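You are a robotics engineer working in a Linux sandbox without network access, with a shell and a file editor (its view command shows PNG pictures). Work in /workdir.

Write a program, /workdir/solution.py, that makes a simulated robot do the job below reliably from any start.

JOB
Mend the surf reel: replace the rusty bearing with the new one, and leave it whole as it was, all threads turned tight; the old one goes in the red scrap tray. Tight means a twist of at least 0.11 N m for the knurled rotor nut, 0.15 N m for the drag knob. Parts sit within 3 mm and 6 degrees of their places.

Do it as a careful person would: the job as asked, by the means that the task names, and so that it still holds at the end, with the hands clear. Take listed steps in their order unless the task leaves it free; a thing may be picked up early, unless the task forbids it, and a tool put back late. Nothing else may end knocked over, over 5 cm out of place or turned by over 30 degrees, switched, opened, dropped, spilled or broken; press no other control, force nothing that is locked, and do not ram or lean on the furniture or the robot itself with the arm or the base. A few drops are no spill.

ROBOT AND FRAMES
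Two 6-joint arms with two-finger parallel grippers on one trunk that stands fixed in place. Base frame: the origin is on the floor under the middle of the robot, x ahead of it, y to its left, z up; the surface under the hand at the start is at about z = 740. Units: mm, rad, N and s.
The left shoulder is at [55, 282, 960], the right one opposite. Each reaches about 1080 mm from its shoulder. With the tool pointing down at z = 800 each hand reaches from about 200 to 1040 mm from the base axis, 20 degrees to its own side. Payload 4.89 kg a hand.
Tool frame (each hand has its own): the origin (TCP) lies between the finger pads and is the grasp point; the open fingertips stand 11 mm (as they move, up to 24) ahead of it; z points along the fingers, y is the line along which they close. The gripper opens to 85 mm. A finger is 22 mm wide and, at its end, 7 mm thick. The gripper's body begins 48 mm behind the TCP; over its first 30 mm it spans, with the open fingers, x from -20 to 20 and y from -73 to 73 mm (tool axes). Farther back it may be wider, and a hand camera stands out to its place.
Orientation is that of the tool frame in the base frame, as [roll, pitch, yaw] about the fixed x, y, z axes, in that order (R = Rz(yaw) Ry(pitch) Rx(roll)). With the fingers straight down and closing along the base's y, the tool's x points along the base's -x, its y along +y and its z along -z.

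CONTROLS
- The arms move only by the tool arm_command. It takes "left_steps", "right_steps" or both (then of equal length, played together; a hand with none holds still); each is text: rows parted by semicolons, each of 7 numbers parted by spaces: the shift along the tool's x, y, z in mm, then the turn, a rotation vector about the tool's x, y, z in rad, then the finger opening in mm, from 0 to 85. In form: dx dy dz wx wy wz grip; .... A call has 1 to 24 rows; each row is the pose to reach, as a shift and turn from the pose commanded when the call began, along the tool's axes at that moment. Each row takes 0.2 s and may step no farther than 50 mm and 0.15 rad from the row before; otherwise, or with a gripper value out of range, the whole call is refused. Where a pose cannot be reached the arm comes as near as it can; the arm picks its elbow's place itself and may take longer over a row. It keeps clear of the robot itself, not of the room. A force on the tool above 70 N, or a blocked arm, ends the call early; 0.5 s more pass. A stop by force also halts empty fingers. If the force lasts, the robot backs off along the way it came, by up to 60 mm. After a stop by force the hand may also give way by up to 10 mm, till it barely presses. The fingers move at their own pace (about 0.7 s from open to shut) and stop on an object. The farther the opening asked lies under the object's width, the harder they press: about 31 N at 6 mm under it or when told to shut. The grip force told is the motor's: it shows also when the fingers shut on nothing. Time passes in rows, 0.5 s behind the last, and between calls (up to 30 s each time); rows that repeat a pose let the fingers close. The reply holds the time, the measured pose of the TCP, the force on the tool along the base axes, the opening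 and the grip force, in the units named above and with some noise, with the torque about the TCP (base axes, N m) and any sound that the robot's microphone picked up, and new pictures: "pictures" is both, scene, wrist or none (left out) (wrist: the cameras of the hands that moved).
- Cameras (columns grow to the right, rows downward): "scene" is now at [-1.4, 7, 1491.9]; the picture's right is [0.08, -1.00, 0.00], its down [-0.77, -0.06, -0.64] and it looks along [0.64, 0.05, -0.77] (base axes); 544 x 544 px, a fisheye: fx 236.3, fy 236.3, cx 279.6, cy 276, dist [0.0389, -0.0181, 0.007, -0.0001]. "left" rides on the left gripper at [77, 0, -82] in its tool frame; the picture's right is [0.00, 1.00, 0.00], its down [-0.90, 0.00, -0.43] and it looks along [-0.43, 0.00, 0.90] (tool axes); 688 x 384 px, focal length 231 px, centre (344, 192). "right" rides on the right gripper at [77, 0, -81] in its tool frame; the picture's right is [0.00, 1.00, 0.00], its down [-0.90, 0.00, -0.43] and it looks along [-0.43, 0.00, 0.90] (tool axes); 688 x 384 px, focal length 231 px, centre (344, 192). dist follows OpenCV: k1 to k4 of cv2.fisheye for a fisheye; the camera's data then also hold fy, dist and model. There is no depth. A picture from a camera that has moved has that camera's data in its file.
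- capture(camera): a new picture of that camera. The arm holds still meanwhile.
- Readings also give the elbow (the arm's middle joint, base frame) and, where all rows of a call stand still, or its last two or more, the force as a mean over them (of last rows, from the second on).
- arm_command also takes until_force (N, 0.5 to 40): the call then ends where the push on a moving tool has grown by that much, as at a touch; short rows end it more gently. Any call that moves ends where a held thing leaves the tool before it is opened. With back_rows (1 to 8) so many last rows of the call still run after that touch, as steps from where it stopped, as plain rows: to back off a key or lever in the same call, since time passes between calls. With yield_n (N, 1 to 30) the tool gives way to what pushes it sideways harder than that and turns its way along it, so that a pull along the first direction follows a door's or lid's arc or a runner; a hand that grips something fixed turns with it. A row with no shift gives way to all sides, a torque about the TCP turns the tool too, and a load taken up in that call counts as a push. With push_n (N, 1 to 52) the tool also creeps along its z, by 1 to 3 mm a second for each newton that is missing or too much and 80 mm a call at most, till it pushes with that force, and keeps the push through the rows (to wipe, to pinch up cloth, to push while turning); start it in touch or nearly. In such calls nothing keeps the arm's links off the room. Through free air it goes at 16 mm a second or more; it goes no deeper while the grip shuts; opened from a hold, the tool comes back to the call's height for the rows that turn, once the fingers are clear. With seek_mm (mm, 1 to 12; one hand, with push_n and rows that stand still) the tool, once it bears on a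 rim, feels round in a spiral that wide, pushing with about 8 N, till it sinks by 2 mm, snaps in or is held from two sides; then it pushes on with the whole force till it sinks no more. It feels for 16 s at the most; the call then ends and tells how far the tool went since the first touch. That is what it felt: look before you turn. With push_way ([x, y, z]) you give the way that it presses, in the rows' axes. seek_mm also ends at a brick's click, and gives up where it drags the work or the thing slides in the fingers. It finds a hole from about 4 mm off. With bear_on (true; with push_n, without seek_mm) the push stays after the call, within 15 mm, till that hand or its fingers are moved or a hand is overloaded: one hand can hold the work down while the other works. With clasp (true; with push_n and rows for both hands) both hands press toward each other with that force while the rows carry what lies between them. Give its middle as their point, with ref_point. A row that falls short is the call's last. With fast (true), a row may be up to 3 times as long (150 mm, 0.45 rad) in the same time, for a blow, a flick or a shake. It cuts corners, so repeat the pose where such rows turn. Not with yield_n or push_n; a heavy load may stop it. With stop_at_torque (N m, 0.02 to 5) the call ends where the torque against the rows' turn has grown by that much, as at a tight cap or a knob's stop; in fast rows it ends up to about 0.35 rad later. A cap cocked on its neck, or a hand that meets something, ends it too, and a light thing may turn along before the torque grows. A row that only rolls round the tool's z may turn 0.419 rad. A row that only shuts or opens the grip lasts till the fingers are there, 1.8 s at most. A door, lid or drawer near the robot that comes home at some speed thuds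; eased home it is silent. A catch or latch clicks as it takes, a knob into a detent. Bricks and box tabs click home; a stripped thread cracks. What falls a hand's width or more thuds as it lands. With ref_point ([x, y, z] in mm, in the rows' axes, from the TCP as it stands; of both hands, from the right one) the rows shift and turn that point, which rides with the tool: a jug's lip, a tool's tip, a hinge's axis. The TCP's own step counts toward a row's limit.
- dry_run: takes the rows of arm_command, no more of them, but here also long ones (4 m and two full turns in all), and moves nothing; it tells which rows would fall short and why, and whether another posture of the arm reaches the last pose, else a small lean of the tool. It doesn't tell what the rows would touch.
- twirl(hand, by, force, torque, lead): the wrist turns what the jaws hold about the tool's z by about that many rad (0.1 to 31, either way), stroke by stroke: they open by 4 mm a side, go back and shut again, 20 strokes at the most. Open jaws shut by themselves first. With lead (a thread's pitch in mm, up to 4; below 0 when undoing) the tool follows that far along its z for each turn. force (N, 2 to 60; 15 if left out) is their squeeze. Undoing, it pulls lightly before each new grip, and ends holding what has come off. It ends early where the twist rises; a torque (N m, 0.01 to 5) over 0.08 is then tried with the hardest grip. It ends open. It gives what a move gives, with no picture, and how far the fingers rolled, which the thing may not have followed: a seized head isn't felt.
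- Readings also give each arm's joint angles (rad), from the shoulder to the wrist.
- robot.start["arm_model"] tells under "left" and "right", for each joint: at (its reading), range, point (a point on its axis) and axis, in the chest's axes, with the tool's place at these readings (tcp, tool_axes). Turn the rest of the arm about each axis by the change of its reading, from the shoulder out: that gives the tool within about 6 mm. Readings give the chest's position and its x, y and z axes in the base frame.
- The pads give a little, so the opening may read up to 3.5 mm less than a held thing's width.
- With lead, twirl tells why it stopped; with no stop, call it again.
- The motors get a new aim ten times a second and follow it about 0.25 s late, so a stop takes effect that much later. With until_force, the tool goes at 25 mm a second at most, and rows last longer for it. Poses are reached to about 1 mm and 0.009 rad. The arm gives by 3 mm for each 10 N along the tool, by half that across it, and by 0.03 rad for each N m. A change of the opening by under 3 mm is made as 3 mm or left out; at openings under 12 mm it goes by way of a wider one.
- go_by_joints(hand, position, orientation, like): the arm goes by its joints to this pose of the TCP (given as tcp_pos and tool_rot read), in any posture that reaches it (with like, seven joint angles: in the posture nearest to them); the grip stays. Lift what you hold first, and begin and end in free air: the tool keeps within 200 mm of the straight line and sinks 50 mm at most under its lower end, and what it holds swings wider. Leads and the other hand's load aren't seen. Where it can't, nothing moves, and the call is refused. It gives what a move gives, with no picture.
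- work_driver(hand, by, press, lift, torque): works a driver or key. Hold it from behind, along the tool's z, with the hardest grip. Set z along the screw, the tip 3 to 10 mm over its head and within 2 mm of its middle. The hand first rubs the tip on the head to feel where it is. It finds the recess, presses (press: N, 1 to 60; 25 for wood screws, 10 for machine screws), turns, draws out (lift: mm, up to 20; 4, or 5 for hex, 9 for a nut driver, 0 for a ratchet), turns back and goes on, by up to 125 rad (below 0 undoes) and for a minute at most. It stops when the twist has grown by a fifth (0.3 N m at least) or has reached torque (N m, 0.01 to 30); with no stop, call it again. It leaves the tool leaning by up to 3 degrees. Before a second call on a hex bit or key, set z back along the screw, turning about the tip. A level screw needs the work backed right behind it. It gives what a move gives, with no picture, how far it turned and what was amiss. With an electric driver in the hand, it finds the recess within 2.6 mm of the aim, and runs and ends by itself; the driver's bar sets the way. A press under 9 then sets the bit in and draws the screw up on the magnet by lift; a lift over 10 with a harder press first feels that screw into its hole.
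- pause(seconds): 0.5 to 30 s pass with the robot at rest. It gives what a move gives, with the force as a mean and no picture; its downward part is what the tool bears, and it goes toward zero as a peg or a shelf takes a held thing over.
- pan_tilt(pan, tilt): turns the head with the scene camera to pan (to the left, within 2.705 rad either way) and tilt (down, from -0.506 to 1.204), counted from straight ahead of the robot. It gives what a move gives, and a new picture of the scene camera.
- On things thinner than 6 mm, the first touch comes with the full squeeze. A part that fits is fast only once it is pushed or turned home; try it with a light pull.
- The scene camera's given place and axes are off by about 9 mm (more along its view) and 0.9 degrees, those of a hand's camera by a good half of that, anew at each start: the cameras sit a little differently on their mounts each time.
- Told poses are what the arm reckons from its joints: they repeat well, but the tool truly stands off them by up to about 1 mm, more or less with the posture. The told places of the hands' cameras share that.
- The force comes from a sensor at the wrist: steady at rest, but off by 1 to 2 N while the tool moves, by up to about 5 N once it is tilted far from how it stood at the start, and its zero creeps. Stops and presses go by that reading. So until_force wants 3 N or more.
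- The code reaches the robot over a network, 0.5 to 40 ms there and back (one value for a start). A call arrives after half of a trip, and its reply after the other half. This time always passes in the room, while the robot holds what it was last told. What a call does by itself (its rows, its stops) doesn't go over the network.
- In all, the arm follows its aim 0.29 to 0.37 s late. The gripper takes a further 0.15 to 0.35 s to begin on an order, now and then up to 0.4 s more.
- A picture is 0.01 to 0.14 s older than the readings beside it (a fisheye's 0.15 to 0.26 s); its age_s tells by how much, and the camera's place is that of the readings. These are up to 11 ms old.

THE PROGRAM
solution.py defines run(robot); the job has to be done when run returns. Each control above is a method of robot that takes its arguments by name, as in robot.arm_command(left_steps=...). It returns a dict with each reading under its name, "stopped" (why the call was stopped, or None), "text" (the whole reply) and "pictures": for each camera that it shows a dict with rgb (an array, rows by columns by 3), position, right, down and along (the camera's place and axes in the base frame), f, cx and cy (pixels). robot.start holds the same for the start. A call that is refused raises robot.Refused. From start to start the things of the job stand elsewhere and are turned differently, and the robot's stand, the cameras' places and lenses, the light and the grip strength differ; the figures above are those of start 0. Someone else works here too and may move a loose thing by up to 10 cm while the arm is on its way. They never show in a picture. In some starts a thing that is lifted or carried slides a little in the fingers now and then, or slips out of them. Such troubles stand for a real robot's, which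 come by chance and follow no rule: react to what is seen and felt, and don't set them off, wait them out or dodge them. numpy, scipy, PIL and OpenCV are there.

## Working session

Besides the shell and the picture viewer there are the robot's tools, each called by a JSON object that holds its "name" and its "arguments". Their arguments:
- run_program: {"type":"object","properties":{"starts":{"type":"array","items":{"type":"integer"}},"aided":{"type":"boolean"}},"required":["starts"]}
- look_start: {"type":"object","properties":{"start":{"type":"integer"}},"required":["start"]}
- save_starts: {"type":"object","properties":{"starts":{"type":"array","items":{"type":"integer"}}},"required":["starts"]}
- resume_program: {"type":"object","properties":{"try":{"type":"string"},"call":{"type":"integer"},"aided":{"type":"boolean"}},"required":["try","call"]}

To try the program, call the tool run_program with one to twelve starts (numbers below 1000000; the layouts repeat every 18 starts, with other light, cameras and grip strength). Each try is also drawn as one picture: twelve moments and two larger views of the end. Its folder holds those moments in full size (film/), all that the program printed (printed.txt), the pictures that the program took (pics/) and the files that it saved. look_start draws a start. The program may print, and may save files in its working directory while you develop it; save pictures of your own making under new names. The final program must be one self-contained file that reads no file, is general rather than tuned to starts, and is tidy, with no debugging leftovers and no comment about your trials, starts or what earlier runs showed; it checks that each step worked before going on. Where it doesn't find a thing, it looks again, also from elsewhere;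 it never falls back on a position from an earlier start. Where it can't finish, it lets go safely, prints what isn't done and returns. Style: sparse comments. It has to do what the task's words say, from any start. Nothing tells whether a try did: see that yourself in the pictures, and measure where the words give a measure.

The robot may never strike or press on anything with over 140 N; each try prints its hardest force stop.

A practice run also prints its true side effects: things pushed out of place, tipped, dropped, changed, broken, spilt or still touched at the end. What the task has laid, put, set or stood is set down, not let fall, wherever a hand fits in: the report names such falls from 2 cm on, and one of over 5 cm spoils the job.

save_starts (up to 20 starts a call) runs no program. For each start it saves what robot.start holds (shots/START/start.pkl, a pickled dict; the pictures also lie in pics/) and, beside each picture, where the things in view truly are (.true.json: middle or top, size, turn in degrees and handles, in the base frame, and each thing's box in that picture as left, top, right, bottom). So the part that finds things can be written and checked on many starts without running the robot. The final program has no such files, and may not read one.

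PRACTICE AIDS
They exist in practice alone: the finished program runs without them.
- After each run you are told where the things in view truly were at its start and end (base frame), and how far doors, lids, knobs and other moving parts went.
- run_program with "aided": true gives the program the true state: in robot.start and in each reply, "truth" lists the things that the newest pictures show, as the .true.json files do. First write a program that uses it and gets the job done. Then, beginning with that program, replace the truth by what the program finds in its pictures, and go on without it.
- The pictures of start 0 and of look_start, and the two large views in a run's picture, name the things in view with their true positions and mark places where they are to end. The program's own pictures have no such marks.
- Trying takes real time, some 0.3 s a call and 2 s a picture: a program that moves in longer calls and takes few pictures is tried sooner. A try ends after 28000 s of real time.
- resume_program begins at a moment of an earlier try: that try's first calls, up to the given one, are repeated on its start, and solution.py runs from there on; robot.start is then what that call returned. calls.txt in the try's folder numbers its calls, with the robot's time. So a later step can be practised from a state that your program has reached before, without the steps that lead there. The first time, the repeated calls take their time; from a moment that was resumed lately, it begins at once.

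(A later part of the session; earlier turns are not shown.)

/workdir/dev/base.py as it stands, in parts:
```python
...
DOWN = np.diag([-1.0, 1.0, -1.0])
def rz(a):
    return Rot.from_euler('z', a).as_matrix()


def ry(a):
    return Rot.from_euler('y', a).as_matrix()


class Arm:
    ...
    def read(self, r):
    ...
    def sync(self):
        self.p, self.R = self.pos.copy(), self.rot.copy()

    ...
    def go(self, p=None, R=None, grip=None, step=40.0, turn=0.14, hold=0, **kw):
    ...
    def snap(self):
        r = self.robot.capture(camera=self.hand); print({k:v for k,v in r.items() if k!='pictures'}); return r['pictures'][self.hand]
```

{"name": "run_program", "arguments": {"starts": [0], "aided": true}}

```text
start 0: the program ran to its end; ended at 37 s after 37 calls; force stops 0; side effects: none; picture: runs/004_start0/film.png
truly, at the start (base frame, mm): new bearing middle [533.0, 24.0, 744.0], turned 53.0 degrees; rotor middle [600.0, -100.0, 866.0], turned -90.0 degrees; reel spool middle [592.0, -100.0, 879.0], turned -90.0 degrees; drag knob middle [592.0, -100.0, 913.0], turned -90.0 degrees; red scrap tray top [622.0, 140.0, 744.0], turned -90.0 degrees; scrap tray middle [622.0, 140.0, 752.0], turned -90.0 degrees; leaflet middle [800.0, 24.0, 883.0], turned -87.0 degrees
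truly, at the end (base frame, mm): new bearing middle [533.0, 24.0, 744.0], turned 53.0 degrees; rotor middle [600.0, -100.0, 866.0], turned -90.0 degrees; reel spool middle [592.0, -100.0, 879.0], turned -90.0 degrees; knurled rotor nut middle [592.0, -100.0, 862.0], turned -90.0 degrees; drag knob middle [592.0, -100.0, 913.0], turned -90.0 degrees; red scrap tray top [622.0, 140.0, 744.0], turned -90.0 degrees; leaflet middle [800.0, 24.0, 883.0], turned -87.0 degrees; scrap tray middle [622.0, 140.0, 752.0], turned -90.0 degrees
 'yaw': -90.0, 'tilt': 0, 'foot_top_z': [857.0, 901.0]}, {'name': 'drag knob', 'centre': [592.0, -100.0, 913.0], 'size': [32.0, 32.0, 25.0], 'yaw': -90.0, 'tilt': 0, 'foot_top_z': [901.0, 926.0]}, {'name': 'red scrap tray', 'top': [622.0, 140.0, 744.0], 'size': [104.0, 84.0], 'yaw': -90.0}, {'name': 'leaflet', 'centre': [800.0, 24.0, 883.0], 'size': [420.0, 145.0, 287.0], 'yaw': -87.0, 'tilt': 0, 'foot_top_z': [740.0, 1027.0]}, {'name': 'scrap tray', 'centre': [622.0, 140.0, 752.0], 'size': [110.0, 90.0, 24.0], 'yaw': -90.0, 'tilt': 0, 'foot_top_z': [740.0, 764.0]}]}
{'stopped': None, 'text': 'taken', 'taken': '', 'truth': [{'name': 'new bearing', 'centre': [533.0, 24.0, 744.0], 'size': [28.0, 28.0, 9.0], 'yaw': 53.0, 'tilt': 0, 'foot_top_z': [740.0, 749.0]}, {'name': 'rotor', 'centre': [600.0, -100.0, 866.0], 'size': [78.0, 69.0, 74.0], 'yaw': -90.0, 'tilt': 0, 'foot_top_z': [829.0, 903.0]}, {'name': 'reel spool', 'centre': [592.0, -100.0, 879.0], 'size': [57.0, 57.0, 44.0], 'yaw': -90.0, 'tilt': 0, 'foot_top_z': [857.0, 901.0]}, {'name': 'knurled rotor nut', 'centre': [592.0, -100.0, 862.0], 'size': [25.0, 25.0, 15.0], 'yaw': -90.0, 'tilt': 0, 'foot_top_z': [854.0, 869.0]}, {'name': 'drag knob', 'centre': [592.0, -100.0, 913.0], 'size': [32.0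, 32.0, 25.0], 'yaw': -90.0, 'tilt': 0, 'foot_top_z': [901.0, 926.0]}, {'name': 'red scrap tray', 'top': [622.0, 140.0, 744.0], 'size': [104.0, 84.0], 'yaw': -90.0}, {'name': 'leaflet', 'centre': [800.0, 24.0, 883.0], 'size': [420.0, 145.0, 287.0], 'yaw': -87.0, 'tilt': 0, 'foot_top_z': [740.0, 1027.0]}, {'name': 'scrap tray', 'centre': [622.0, 140.0, 752.0], 'size': [110.0, 90.0, 24.0], 'yaw': -90.0, 'tilt': 0, 'foot_top_z': [740.0, 764.0]}]}
t: 37.1
left_tcp_pos: [600.0, 250.3, 1150.2]
left_tool_rot: [-3.138, 0.0, 3.14]
left_ft_force: [0.0, -0.4, 0.1]
left_torque: [0.08, 0.03, 0.01]
left_gripper_width: 85.2
left_grasp_force: 0.2
left_joint angles: [0.065, 0.136, 0.0, 1.405, 1.541, 1.567, 0.063]
left_elbow: [117.0, 409.1, 1381.0]
right_tcp_pos: [592.0, -180.4, 849.6]
right_tool_rot: [-3.138, 0.786, -1.568]
right_ft_force: [1.4, -0.5, 0.9]
right_torque: [-0.04, 0.13, 0.19]
right_gripper_width: 85.2
right_grasp_force: 0.1
right_joint angles: [-0.124, 0.442, 0.0, 2.047, 2.367, 0.794, -1.747]
right_elbow: [241.0, -435.9, 1343.9]
right joints allow a turn about the tool's z of: [4.712, -1.222]
chest position: [0.0, 0.2, 960.0]
chest axes: [[1.0, 0.0, 0.0], [0.0, 1.0, 0.0], [0.0, 0.0, 1.0]]
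head pan, tilt: [0.082, 0.878]
```

```bash
cd /workdir; ls runs/004_start0/pics; cat > dev/mont.py <<'EOF'
import sys
from PIL import Image, ImageDraw
# usage: mont.py out cols scale rot files...
out, cols, scale, rot = sys.argv[1], int(sys.argv[2]), float(sys.argv[3]), int(sys.argv[4])
ims=[]
for f in sys.argv[5:]:
    im=Image.open(f).convert('RGB').rotate(rot,expand=True)
    im=im.resize((int(im.width*scale),int(im.height*scale)),Image.LANCZOS)
    ImageDraw.Draw(im).text((4,4),'/'.join(f.split('/')[-3:]),fill=(255,255,0))
    ims.append(im)
w=max(i.width for i in ims);h=max(i.height for i in ims)
W=Image.new('RGB',(w*cols,h*((len(ims)+cols-1)//cols)))
for k,i in enumerate(ims): W.paste(i,((k%cols)*w,(k//cols)*h))
W.save(out)
EOF
F=($(ls runs/004_start0/pics/*_left.png)); python3 dev/mont.py /tmp/a.png 2 1.4 180 ${F[@]:1:8}
F=($(ls runs/004_start0/pics/*_right.png)); python3 dev/mont.py /tmp/b.png 2 1.4 180 ${F[@]:1:8}
```

```text
000_left.json
000_left.png
000_right.json
000_right.png
000_scene.json
000_scene.png
005_left.json
005_left.png
007_left.json
007_left.png
009_left.json
009_left.png
011_left.json
011_left.png
014_left.json
014_left.png
016_left.json
016_left.png
018_left.json
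018_left.png
021_left.json
021_left.png
025_right.json
025_right.png
027_right.json
027_right.png
029_right.json
029_right.png
031_right.json
031_right.png
035_right.json
035_right.png
039_right.json
039_right.png
041_right.json
041_right.png
043_right.json
043_right.png
```

View /tmp/a.png

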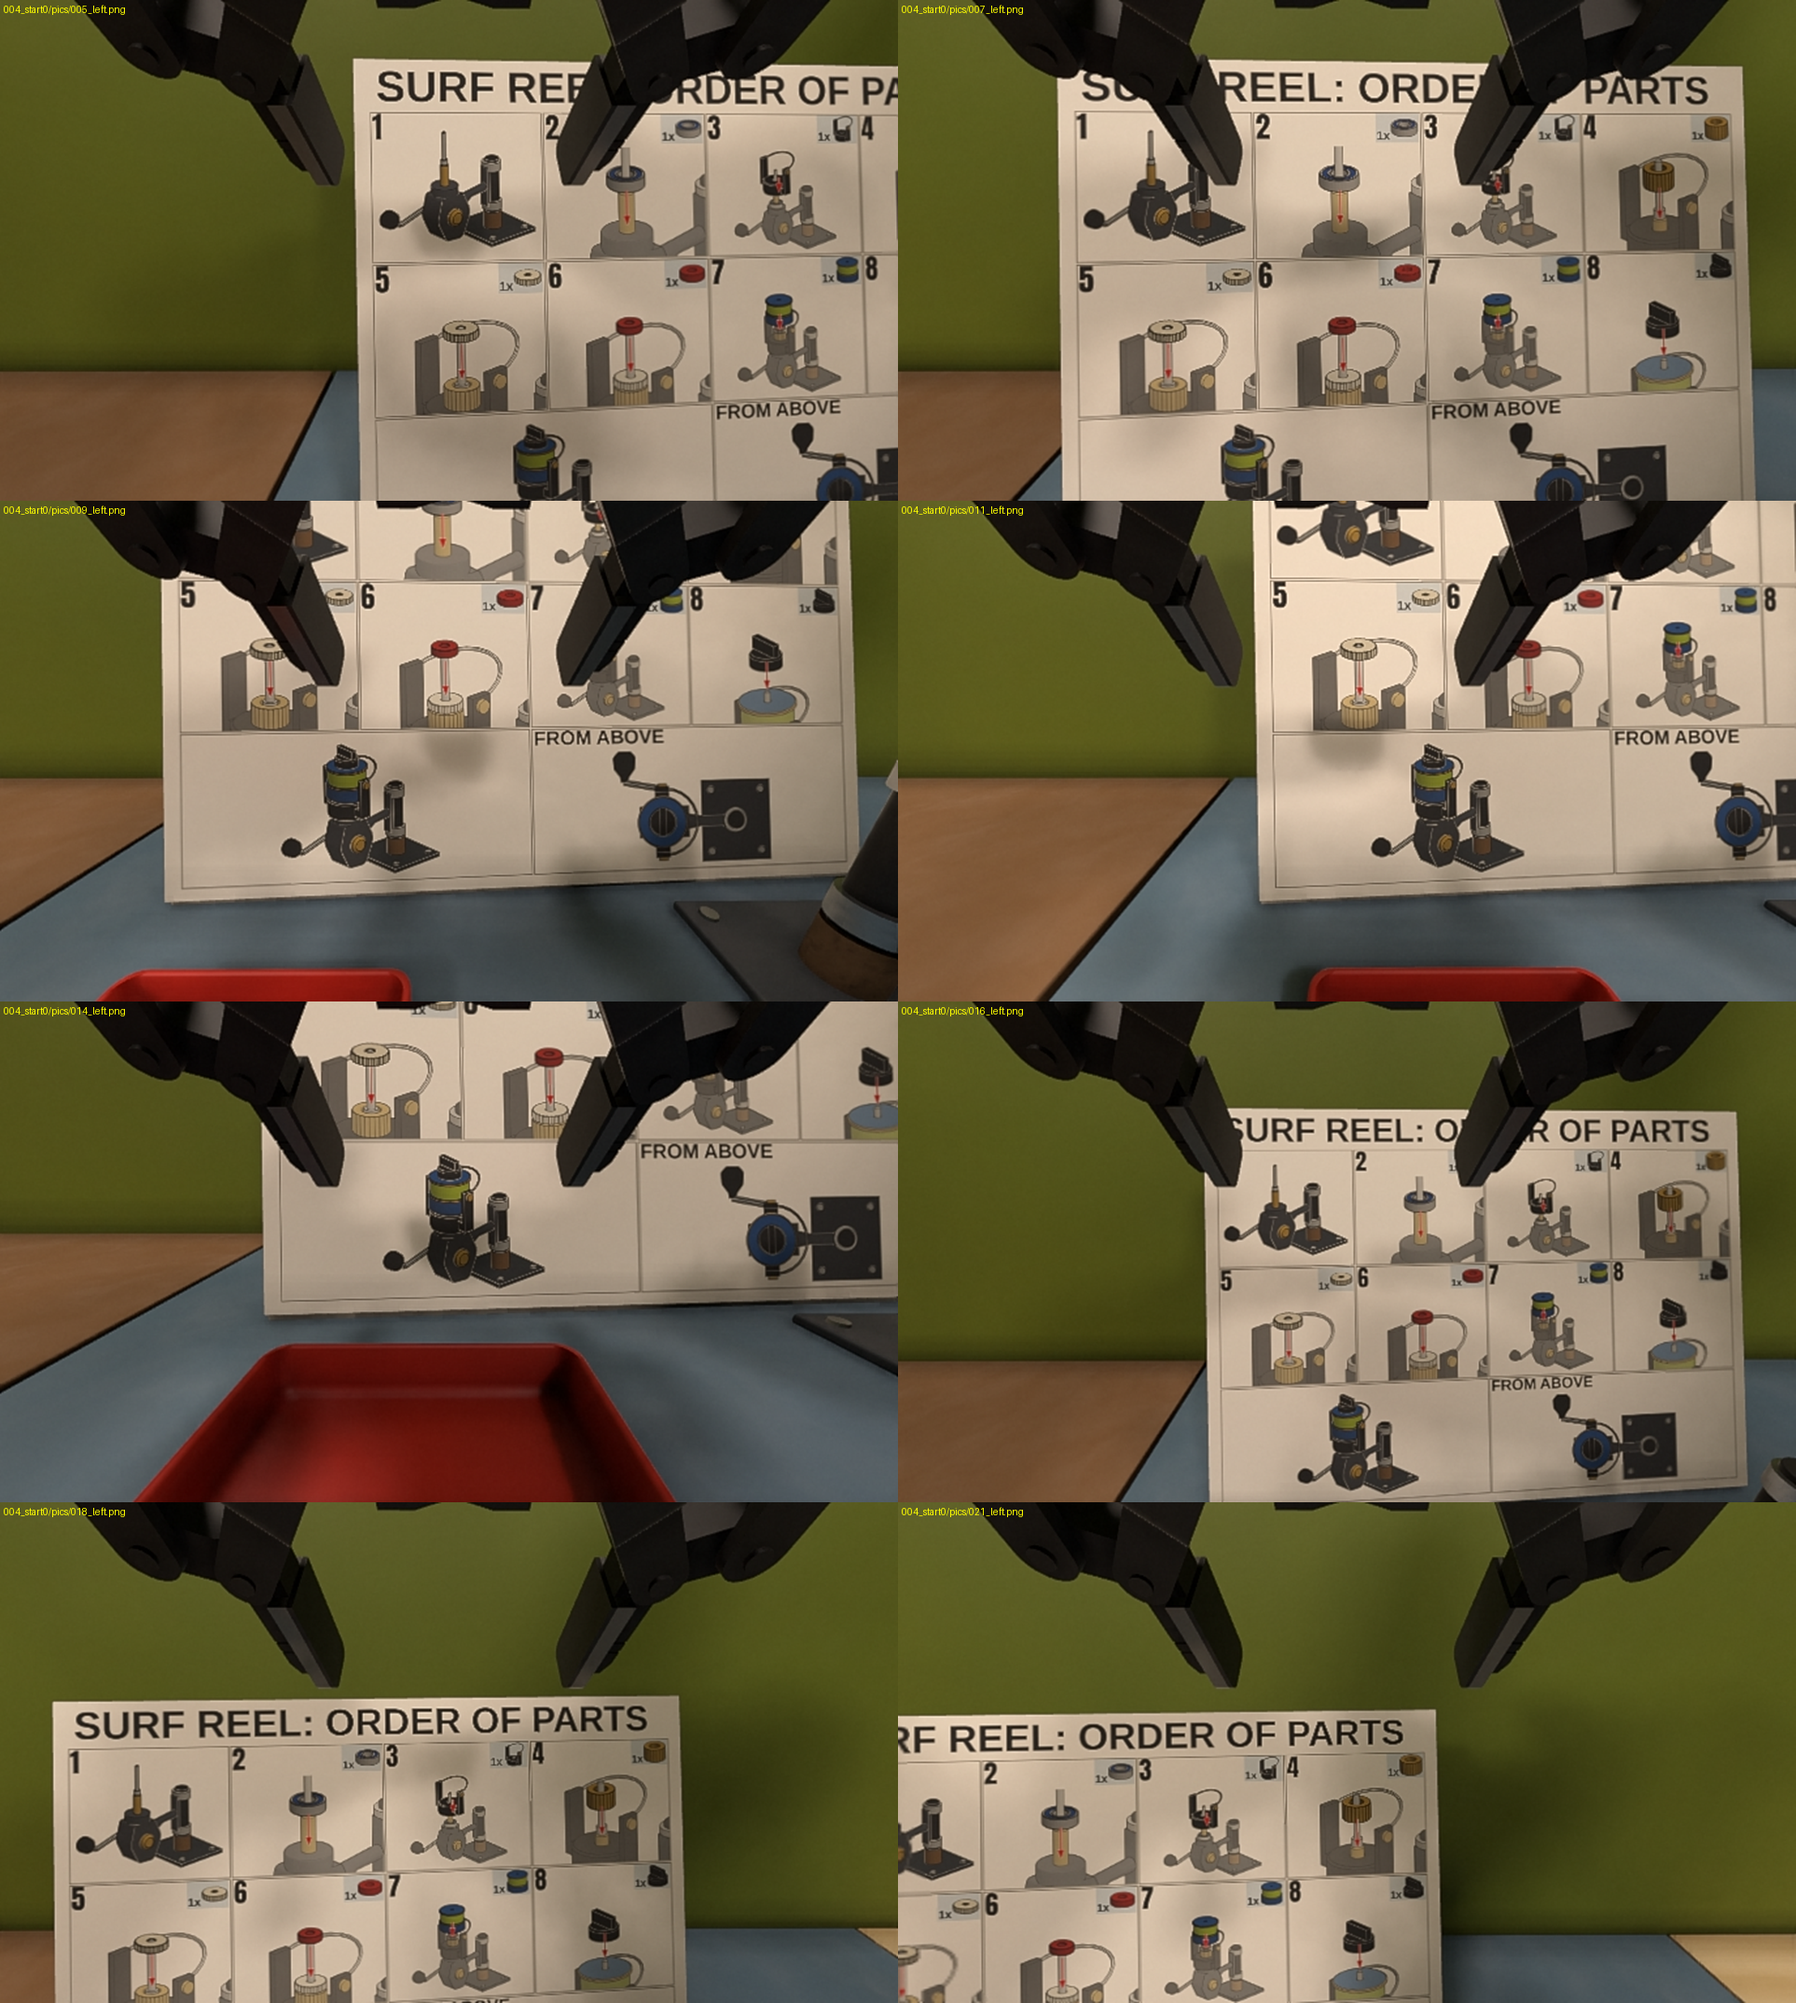

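View /tmp/b.png

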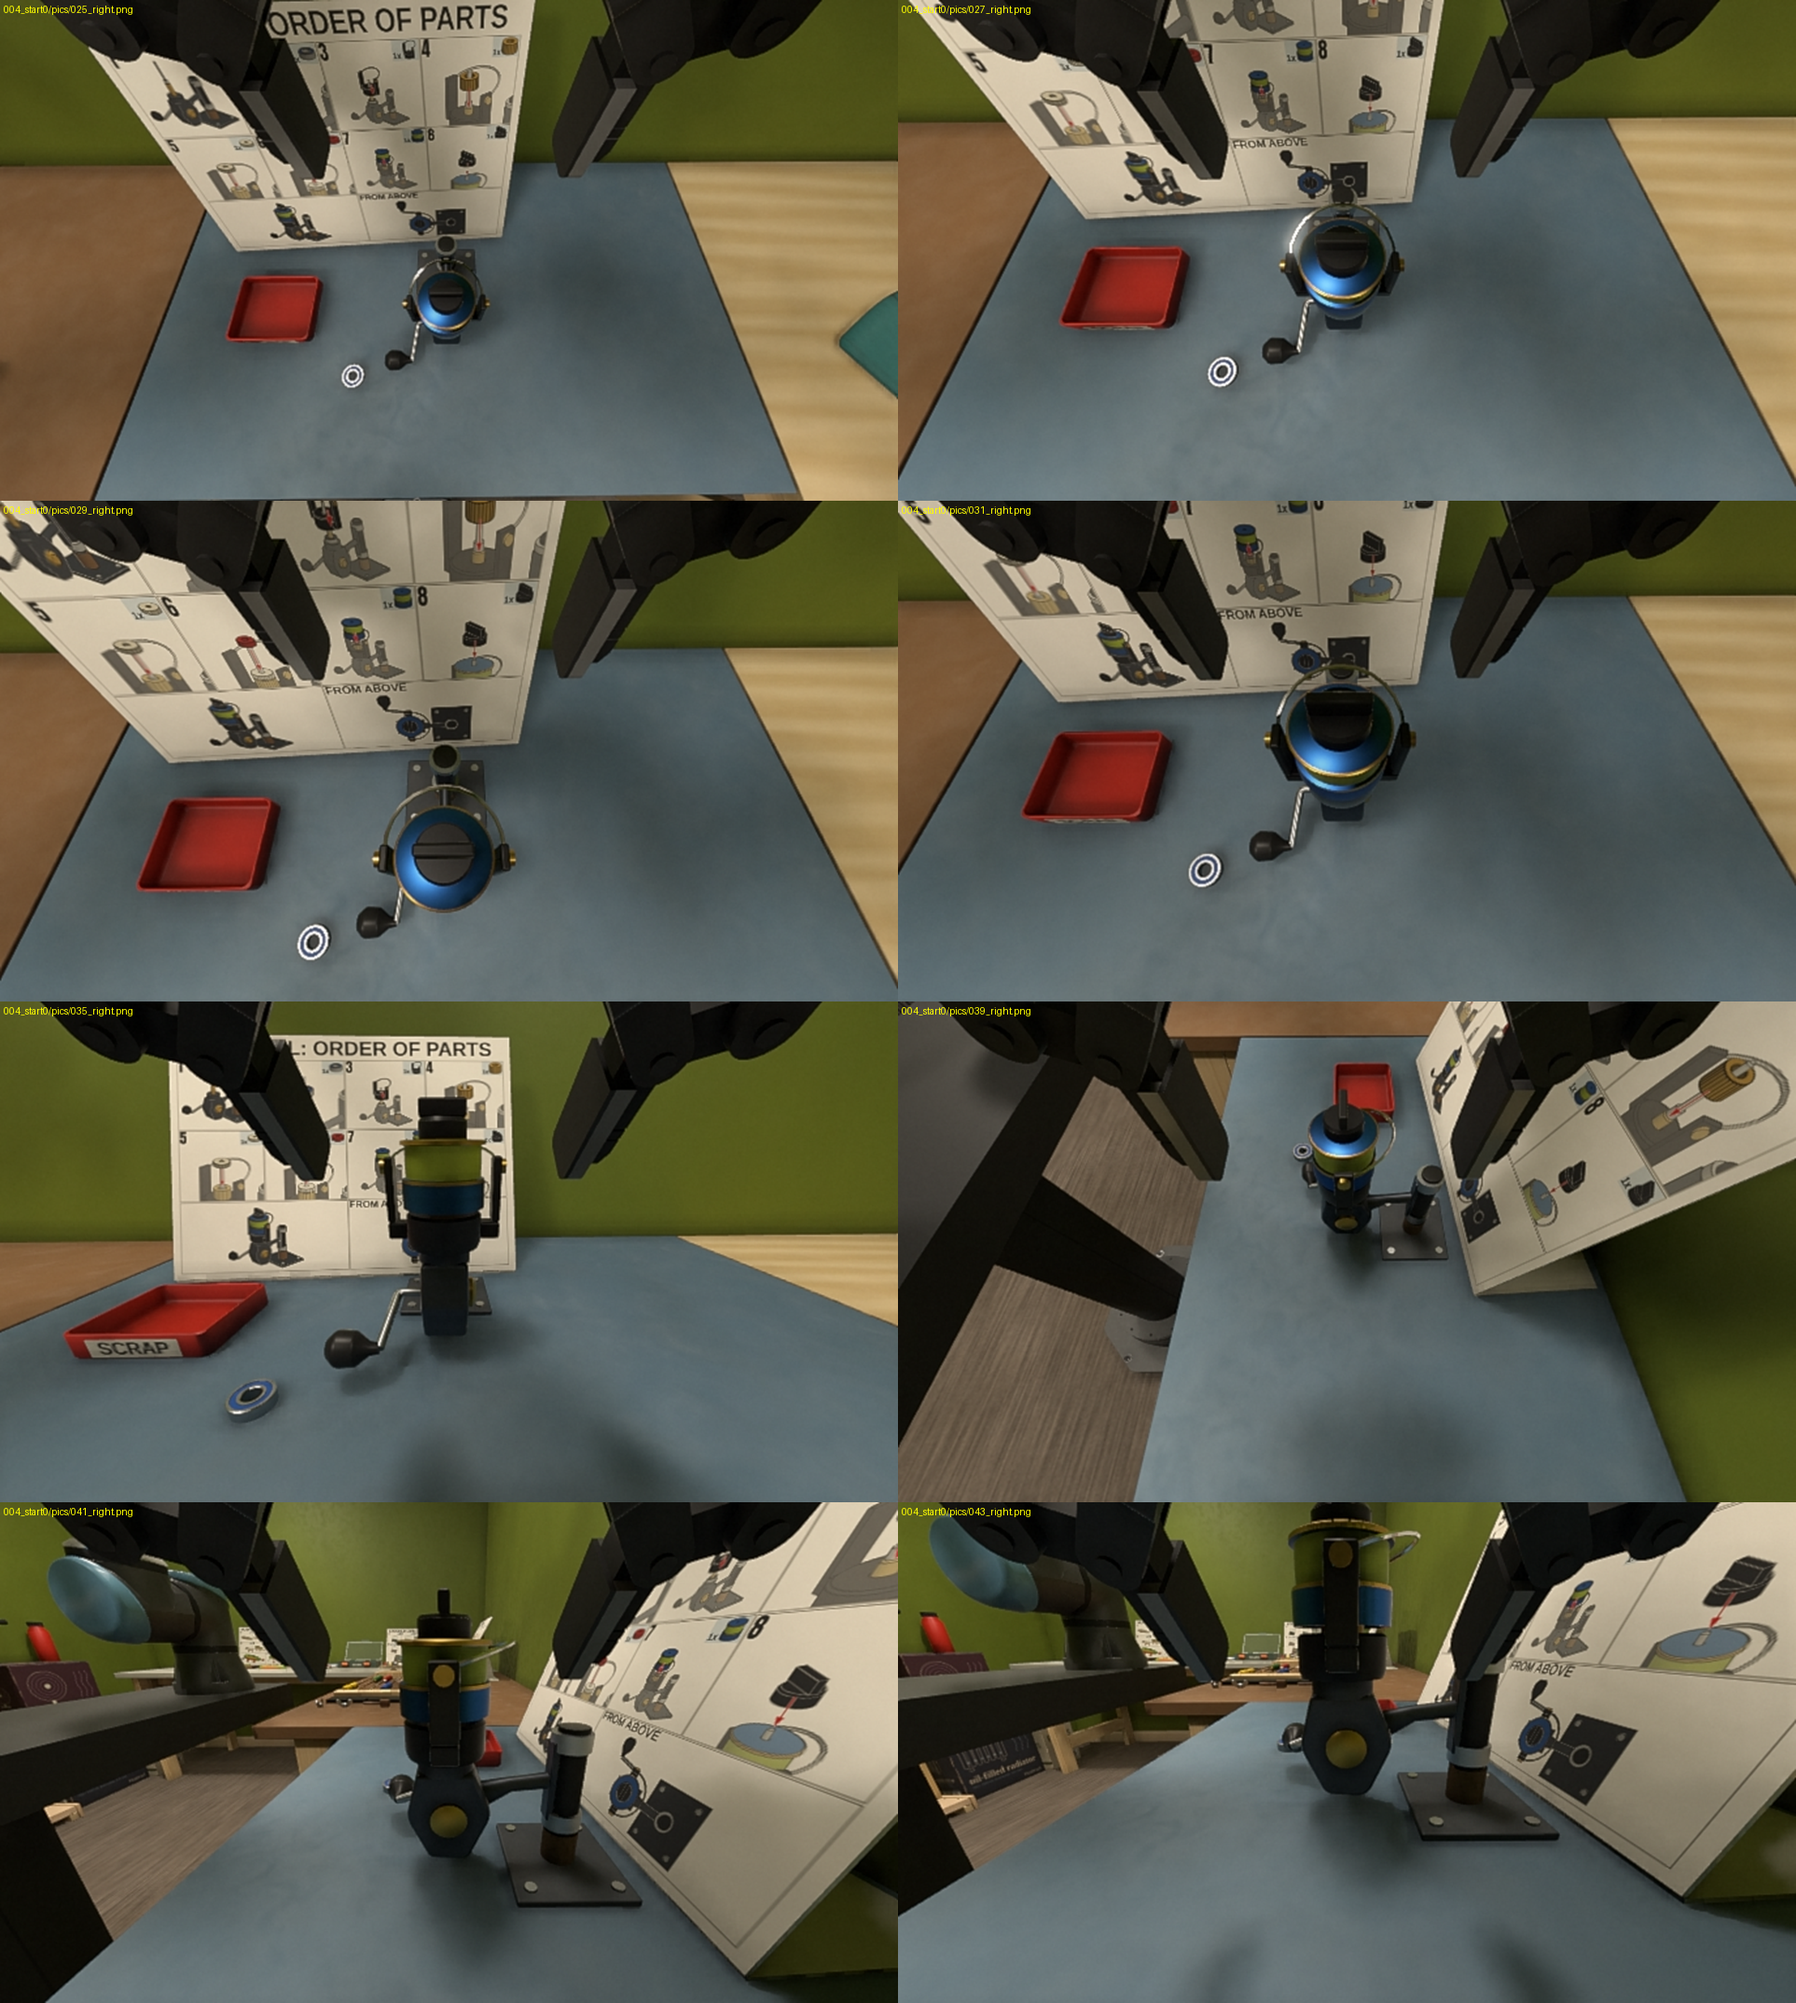

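View /tmp/a.png

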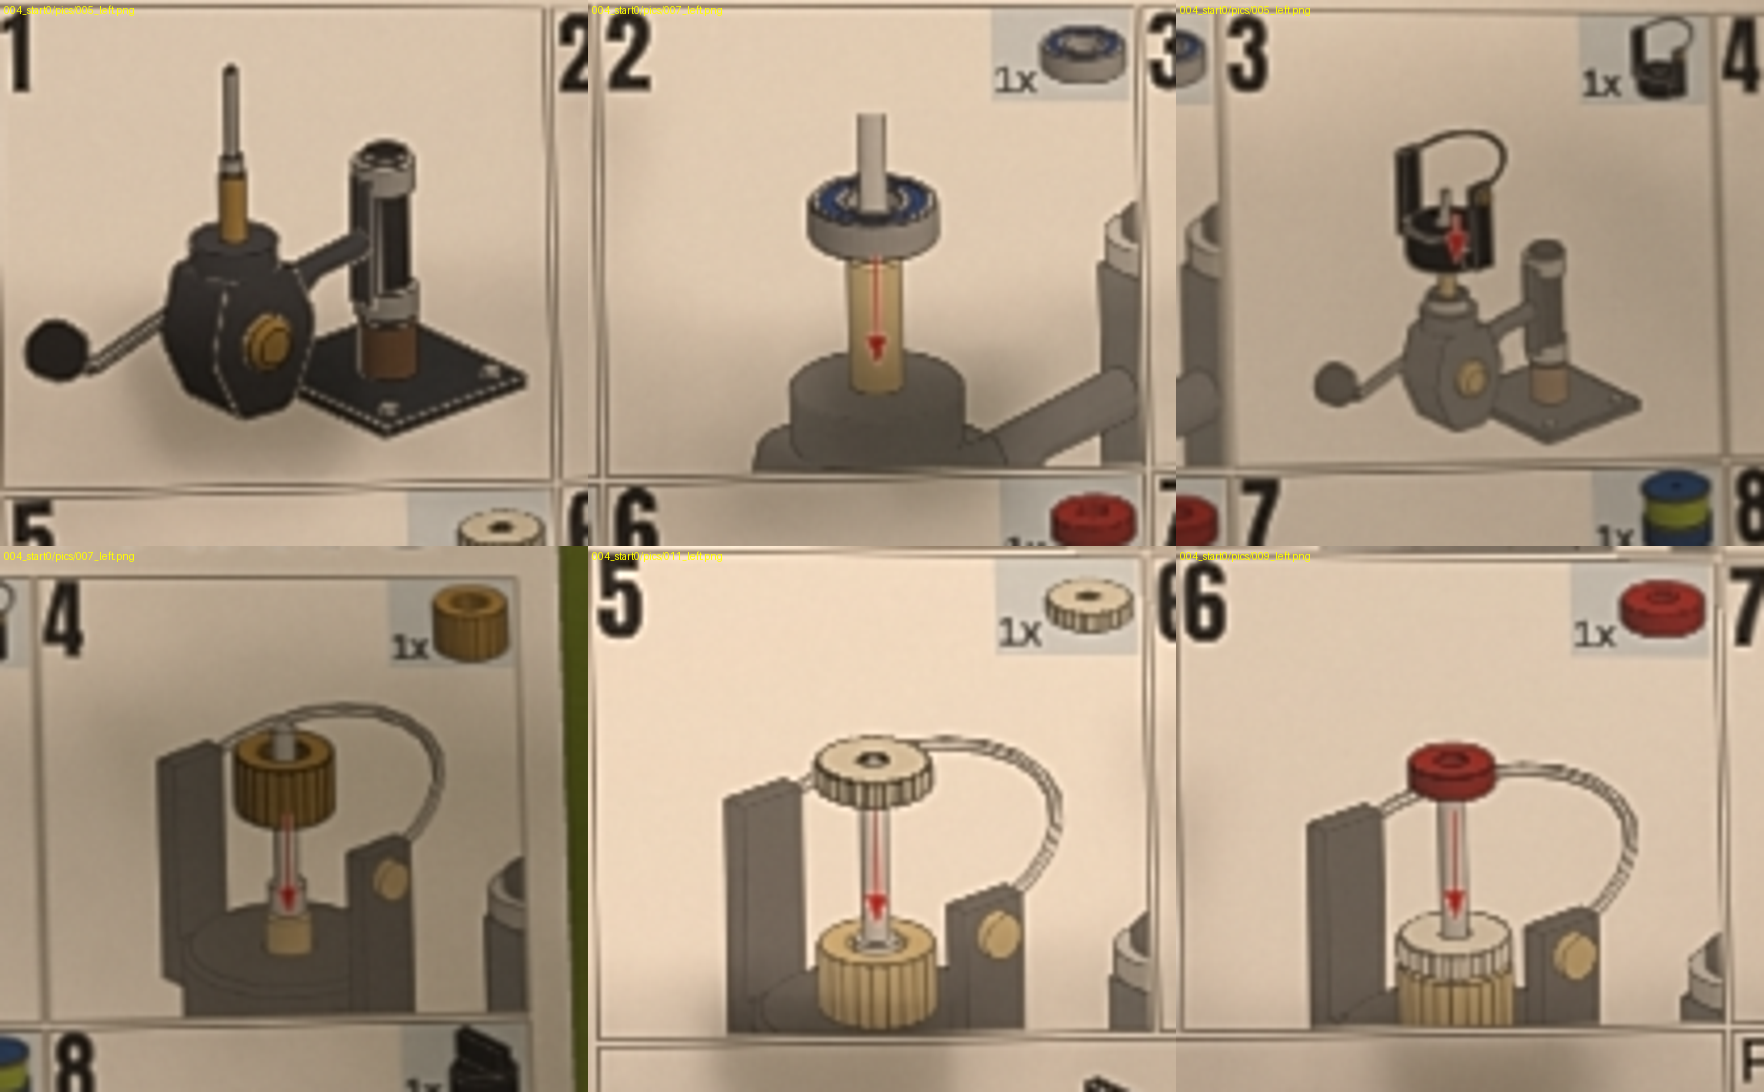

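View /tmp/b.png

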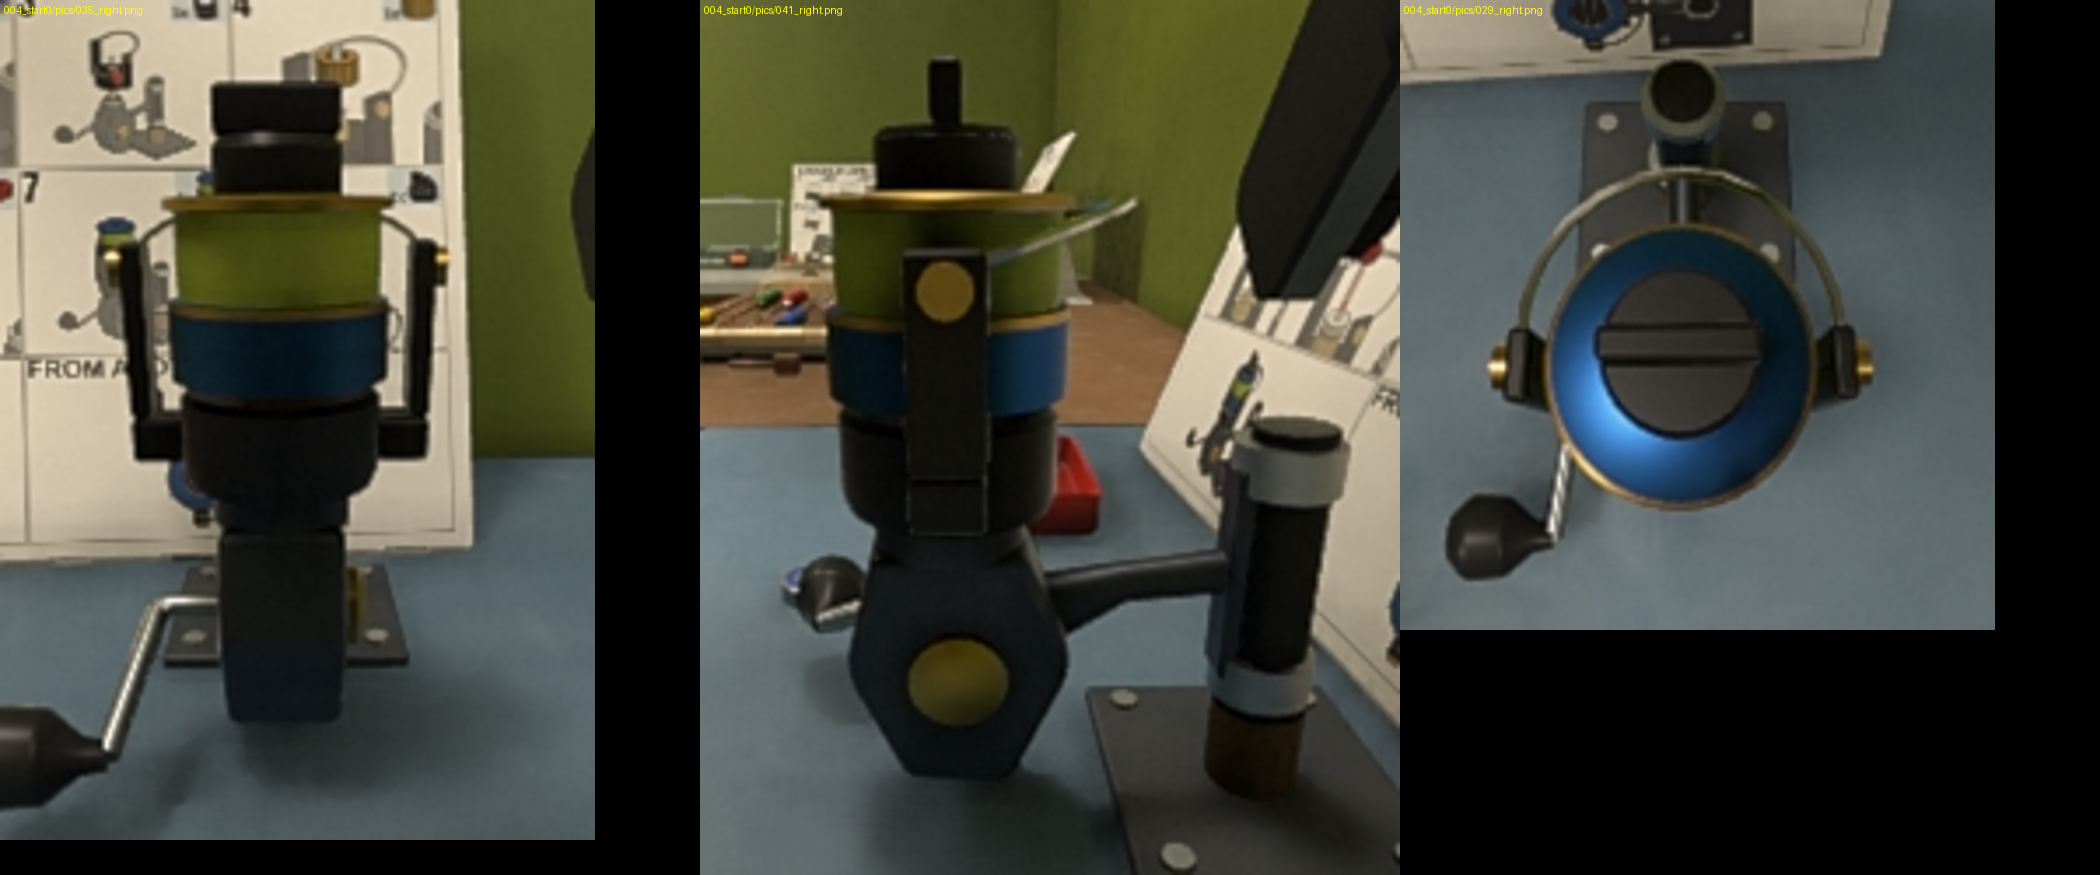

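```bash
cd /workdir; python3 - <<'EOF'
s=open('dev/base.py').read()
s=s.replace("r = self.robot.capture(camera=self.hand); print({k:v for k,v in r.items() if k!='pictures'}); return r['pictures'][self.hand]","r = self.robot.capture(camera=self.hand)\n        TRUTH.update({t['name']: t for t in r.get('truth', [])})\n        return r['pictures'][self.hand]")
s+='''
    def show(self, tag=''):
        r = self.r
        print(tag, 't', r['t'], 'pos', self.pos, 'rpy', r[self.hand + '_tool_rot'], 'F', self.force, 'T', self.torque, 'w', self.width, 'gf', r[self.hand + '_grasp_force'], 'stop', r['stopped'], {k: v for k, v in r.items() if not k.startswith(('left', 'right', 'chest', 'head', 'text', 'pictures', 'truth', 'stopped')) and k != 't'})

    def twirl(self, **kw):
        r = self.read(self.robot.twirl(hand=self.hand, **kw))
        self.sync()
        return r


TRUTH = {}


def truth(*names):
    for n, t in TRUTH.items():
        if not names and n not in ('leaflet', 'scrap tray', 'red scrap tray', 'locking peg', 'wing nut') or any(k in n for k in names):
            print('   T', n, t.get('centre'), t['size'], t['yaw'], t.get('tilt'), t.get('foot_top_z'))
'''
open('dev/base.py','w').write(s)
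EOF
cat dev/base.py > solution.py; cat >> solution.py <<'EOF'

def run(robot):
    L, A = Arm(robot, 'left'), Arm(robot, 'right')
    c = np.array([592,-100,0.])
    L.go(c + [0,200,1100], rz(-np.pi/2) @ DOWN)
    L.go(c + [0,110,910], rz(-np.pi/2) @ ry(-np.radians(45)) @ DOWN)
    A.go(c + [0,0,1000], rz(np.pi/2) @ DOWN, grip=45)
    A.go(c + [0,0,927], hold=3); A.show('at knob'); L.snap(); A.snap()
    A.go(grip=20, hold=6); A.show('grip'); L.snap(); A.snap(); truth()
    A.go(grip=40, hold=3)
    A.go(R=DOWN, hold=3)
    A.go(grip=20, hold=6); A.show('grip'); L.snap(); A.snap(); truth()
    r = A.twirl(by=-6.28, force=30, lead=-1); print(r['text']); L.snap(); A.snap(); truth('knob')
    r = A.twirl(by=-6.28, force=30, lead=-1); A.show(); L.snap(); A.snap(); truth('knob')
EOF
```

```text
(no output)
```

{"name": "run_program", "arguments": {"starts": [0], "aided": true}}

```text
start 0: the program ran to its end; ended at 100 s after 20 calls; force stops 0; side effects: none; picture: runs/005_start0/film.png
truly, at the start (base frame, mm): new bearing middle [533.0, 24.0, 744.0], turned 53.0 degrees; rotor middle [600.0, -100.0, 866.0], turned -90.0 degrees; reel spool middle [592.0, -100.0, 879.0], turned -90.0 degrees; drag knob middle [592.0, -100.0, 913.0], turned -90.0 degrees; red scrap tray top [622.0, 140.0, 744.0], turned -90.0 degrees; scrap tray middle [622.0, 140.0, 752.0], turned -90.0 degrees; leaflet middle [800.0, 24.0, 883.0], turned -87.0 degrees
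truly, at the end (base frame, mm): new bearing middle [533.0, 24.0, 744.0], turned 53.0 degrees; rotor middle [600.0, -100.0, 866.0], turned -90.0 degrees; reel spool middle [592.0, -100.0, 879.0], turned -88.0 degrees; drag knob middle [592.0, -100.0, 915.0], turned -91.0 degrees; red scrap tray top [622.0, 140.0, 744.0], turned -90.0 degrees; scrap tray middle [622.0, 140.0, 752.0], turned -90.0 degrees; leaflet middle [800.0, 24.0, 883.0], turned -87.0 degrees
at knob t 9.7 pos [591.8 -99.8 926.7] rpy [3.14, 0.004, -1.572] F [0.2 0.  0.2] T [-0.02  0.02  0.04] w 45.3 gf 0.0 stop None {}
grip t 12.1 pos [592.1 -99.8 926.8] rpy [3.141, 0.004, -1.572] F [ 1.7 -0.3  0.7] T [ 0.01 -0.01  0.03] w 32.1 gf 30.3 stop None {}
   T new bearing [533.0, 24.0, 744.0] [28.0, 28.0, 9.0] 53.0 0 [740.0, 749.0]
   T rotor [600.0, -100.0, 866.0] [78.0, 69.0, 74.0] -90.0 0 [829.0, 903.0]
   T reel spool [592.0, -100.0, 879.0] [57.0, 57.0, 44.0] -90.0 0 [857.0, 901.0]
   T drag knob [592.0, -100.0, 913.0] [32.0, 32.0, 25.0] -90.0 0 [901.0, 926.0]
grip t 19.9 pos [591.8 -99.6 927.1] rpy [3.141, 0.003, 3.14] F [-0.3  0.8  0.2] T [ 0.01 -0.05  0.01] w 32.1 gf 31.1 stop None {}
   T new bearing [533.0, 24.0, 744.0] [28.0, 28.0, 9.0] 53.0 0 [740.0, 749.0]
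   T rotor [600.0, -100.0, 866.0] [78.0, 69.0, 74.0] -90.0 0 [829.0, 903.0]
   T reel spool [592.0, -100.0, 879.0] [57.0, 57.0, 44.0] -90.0 0 [857.0, 901.0]
   T drag knob [592.0, -100.0, 913.0] [32.0, 32.0, 25.0] -90.0 0 [901.0, 926.0]
t: 58.9
left_tcp_pos: [592.6, 10.3, 910.0]
left_tool_rot: [3.138, 0.784, 1.569]
left_ft_force: [-1.8, 1.2, 1.1]
left_mean force: [-1.75, 1.05, 1.14]
left_torque: [0.01, -0.16, 0.23]
left_gripper_width: 85.2
left_grasp_force: 0.0
left_joint angles: [0.19, 0.468, 0.0, 1.887, 2.543, 0.805, -1.306]
left_elbow: [246.9, 377.0, 1338.9]
right_tcp_pos: [592.4, -99.4, 929.1]
right_tool_rot: [-3.134, 0.002, 3.142]
right_ft_force: [0.5, 0.1, 0.1]
right_mean force: [0.26, 0.03, -0.03]
right_torque: [-0.04, 0.06, 0.03]
right_gripper_width: 48.0
right_grasp_force: 0.2
right_joint angles: [0.328, 0.387, 0.0, 1.669, 2.054, 1.578, 0.328]
right_elbow: [210.0, -362.3, 1354.0]
chest position: [0.0, 0.2, 960.0]
chest axes: [[1.0, 0.0, 0.0], [0.0, 1.0, 0.0], [0.0, 0.0, 1.0]]
head pan, tilt: [0.082, 0.878]
fingers rolled: -6.283
strokes: 4
   T drag knob [592.0, -100.0, 914.0] [32.0, 32.0, 25.0] -90.0 0 [902.0, 927.0]
 t 99.7 pos [592.1 -99.6 930.5] rpy [-3.133, 0.003, 3.128] F [ 0.4  0.1 -0.3] T [-0.01  0.04  0.01] w 48.0 gf 0.0 stop None {'fingers rolled': -6.283, 'strokes': 4}
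   T drag knob [592.0, -100.0, 915.0] [32.0, 32.0, 25.0] -91.0 0 [903.0, 928.0]
```

```bash
cd /workdir; cat runs/005_start0/calls.txt; F=($(ls runs/005_start0/pics/0*_{left,right}.png | sort)); python3 dev/mont.py /tmp/a.png 2 1.3 180 ${F[@]:2:6}
```

```text
1 3.1 s arm_command
2 4.9 s arm_command
3 8.0 s arm_command
4 9.7 s arm_command
5 9.7 s capture
6 9.7 s capture
7 12.1 s arm_command
8 12.1 s capture
9 12.1 s capture
10 13.8 s arm_command
11 17.5 s arm_command
12 19.9 s arm_command
13 19.9 s capture
14 19.9 s capture
15 58.9 s twirl
16 58.9 s capture
17 58.9 s capture
18 99.7 s twirl
19 99.7 s capture
20 99.7 s capture
```

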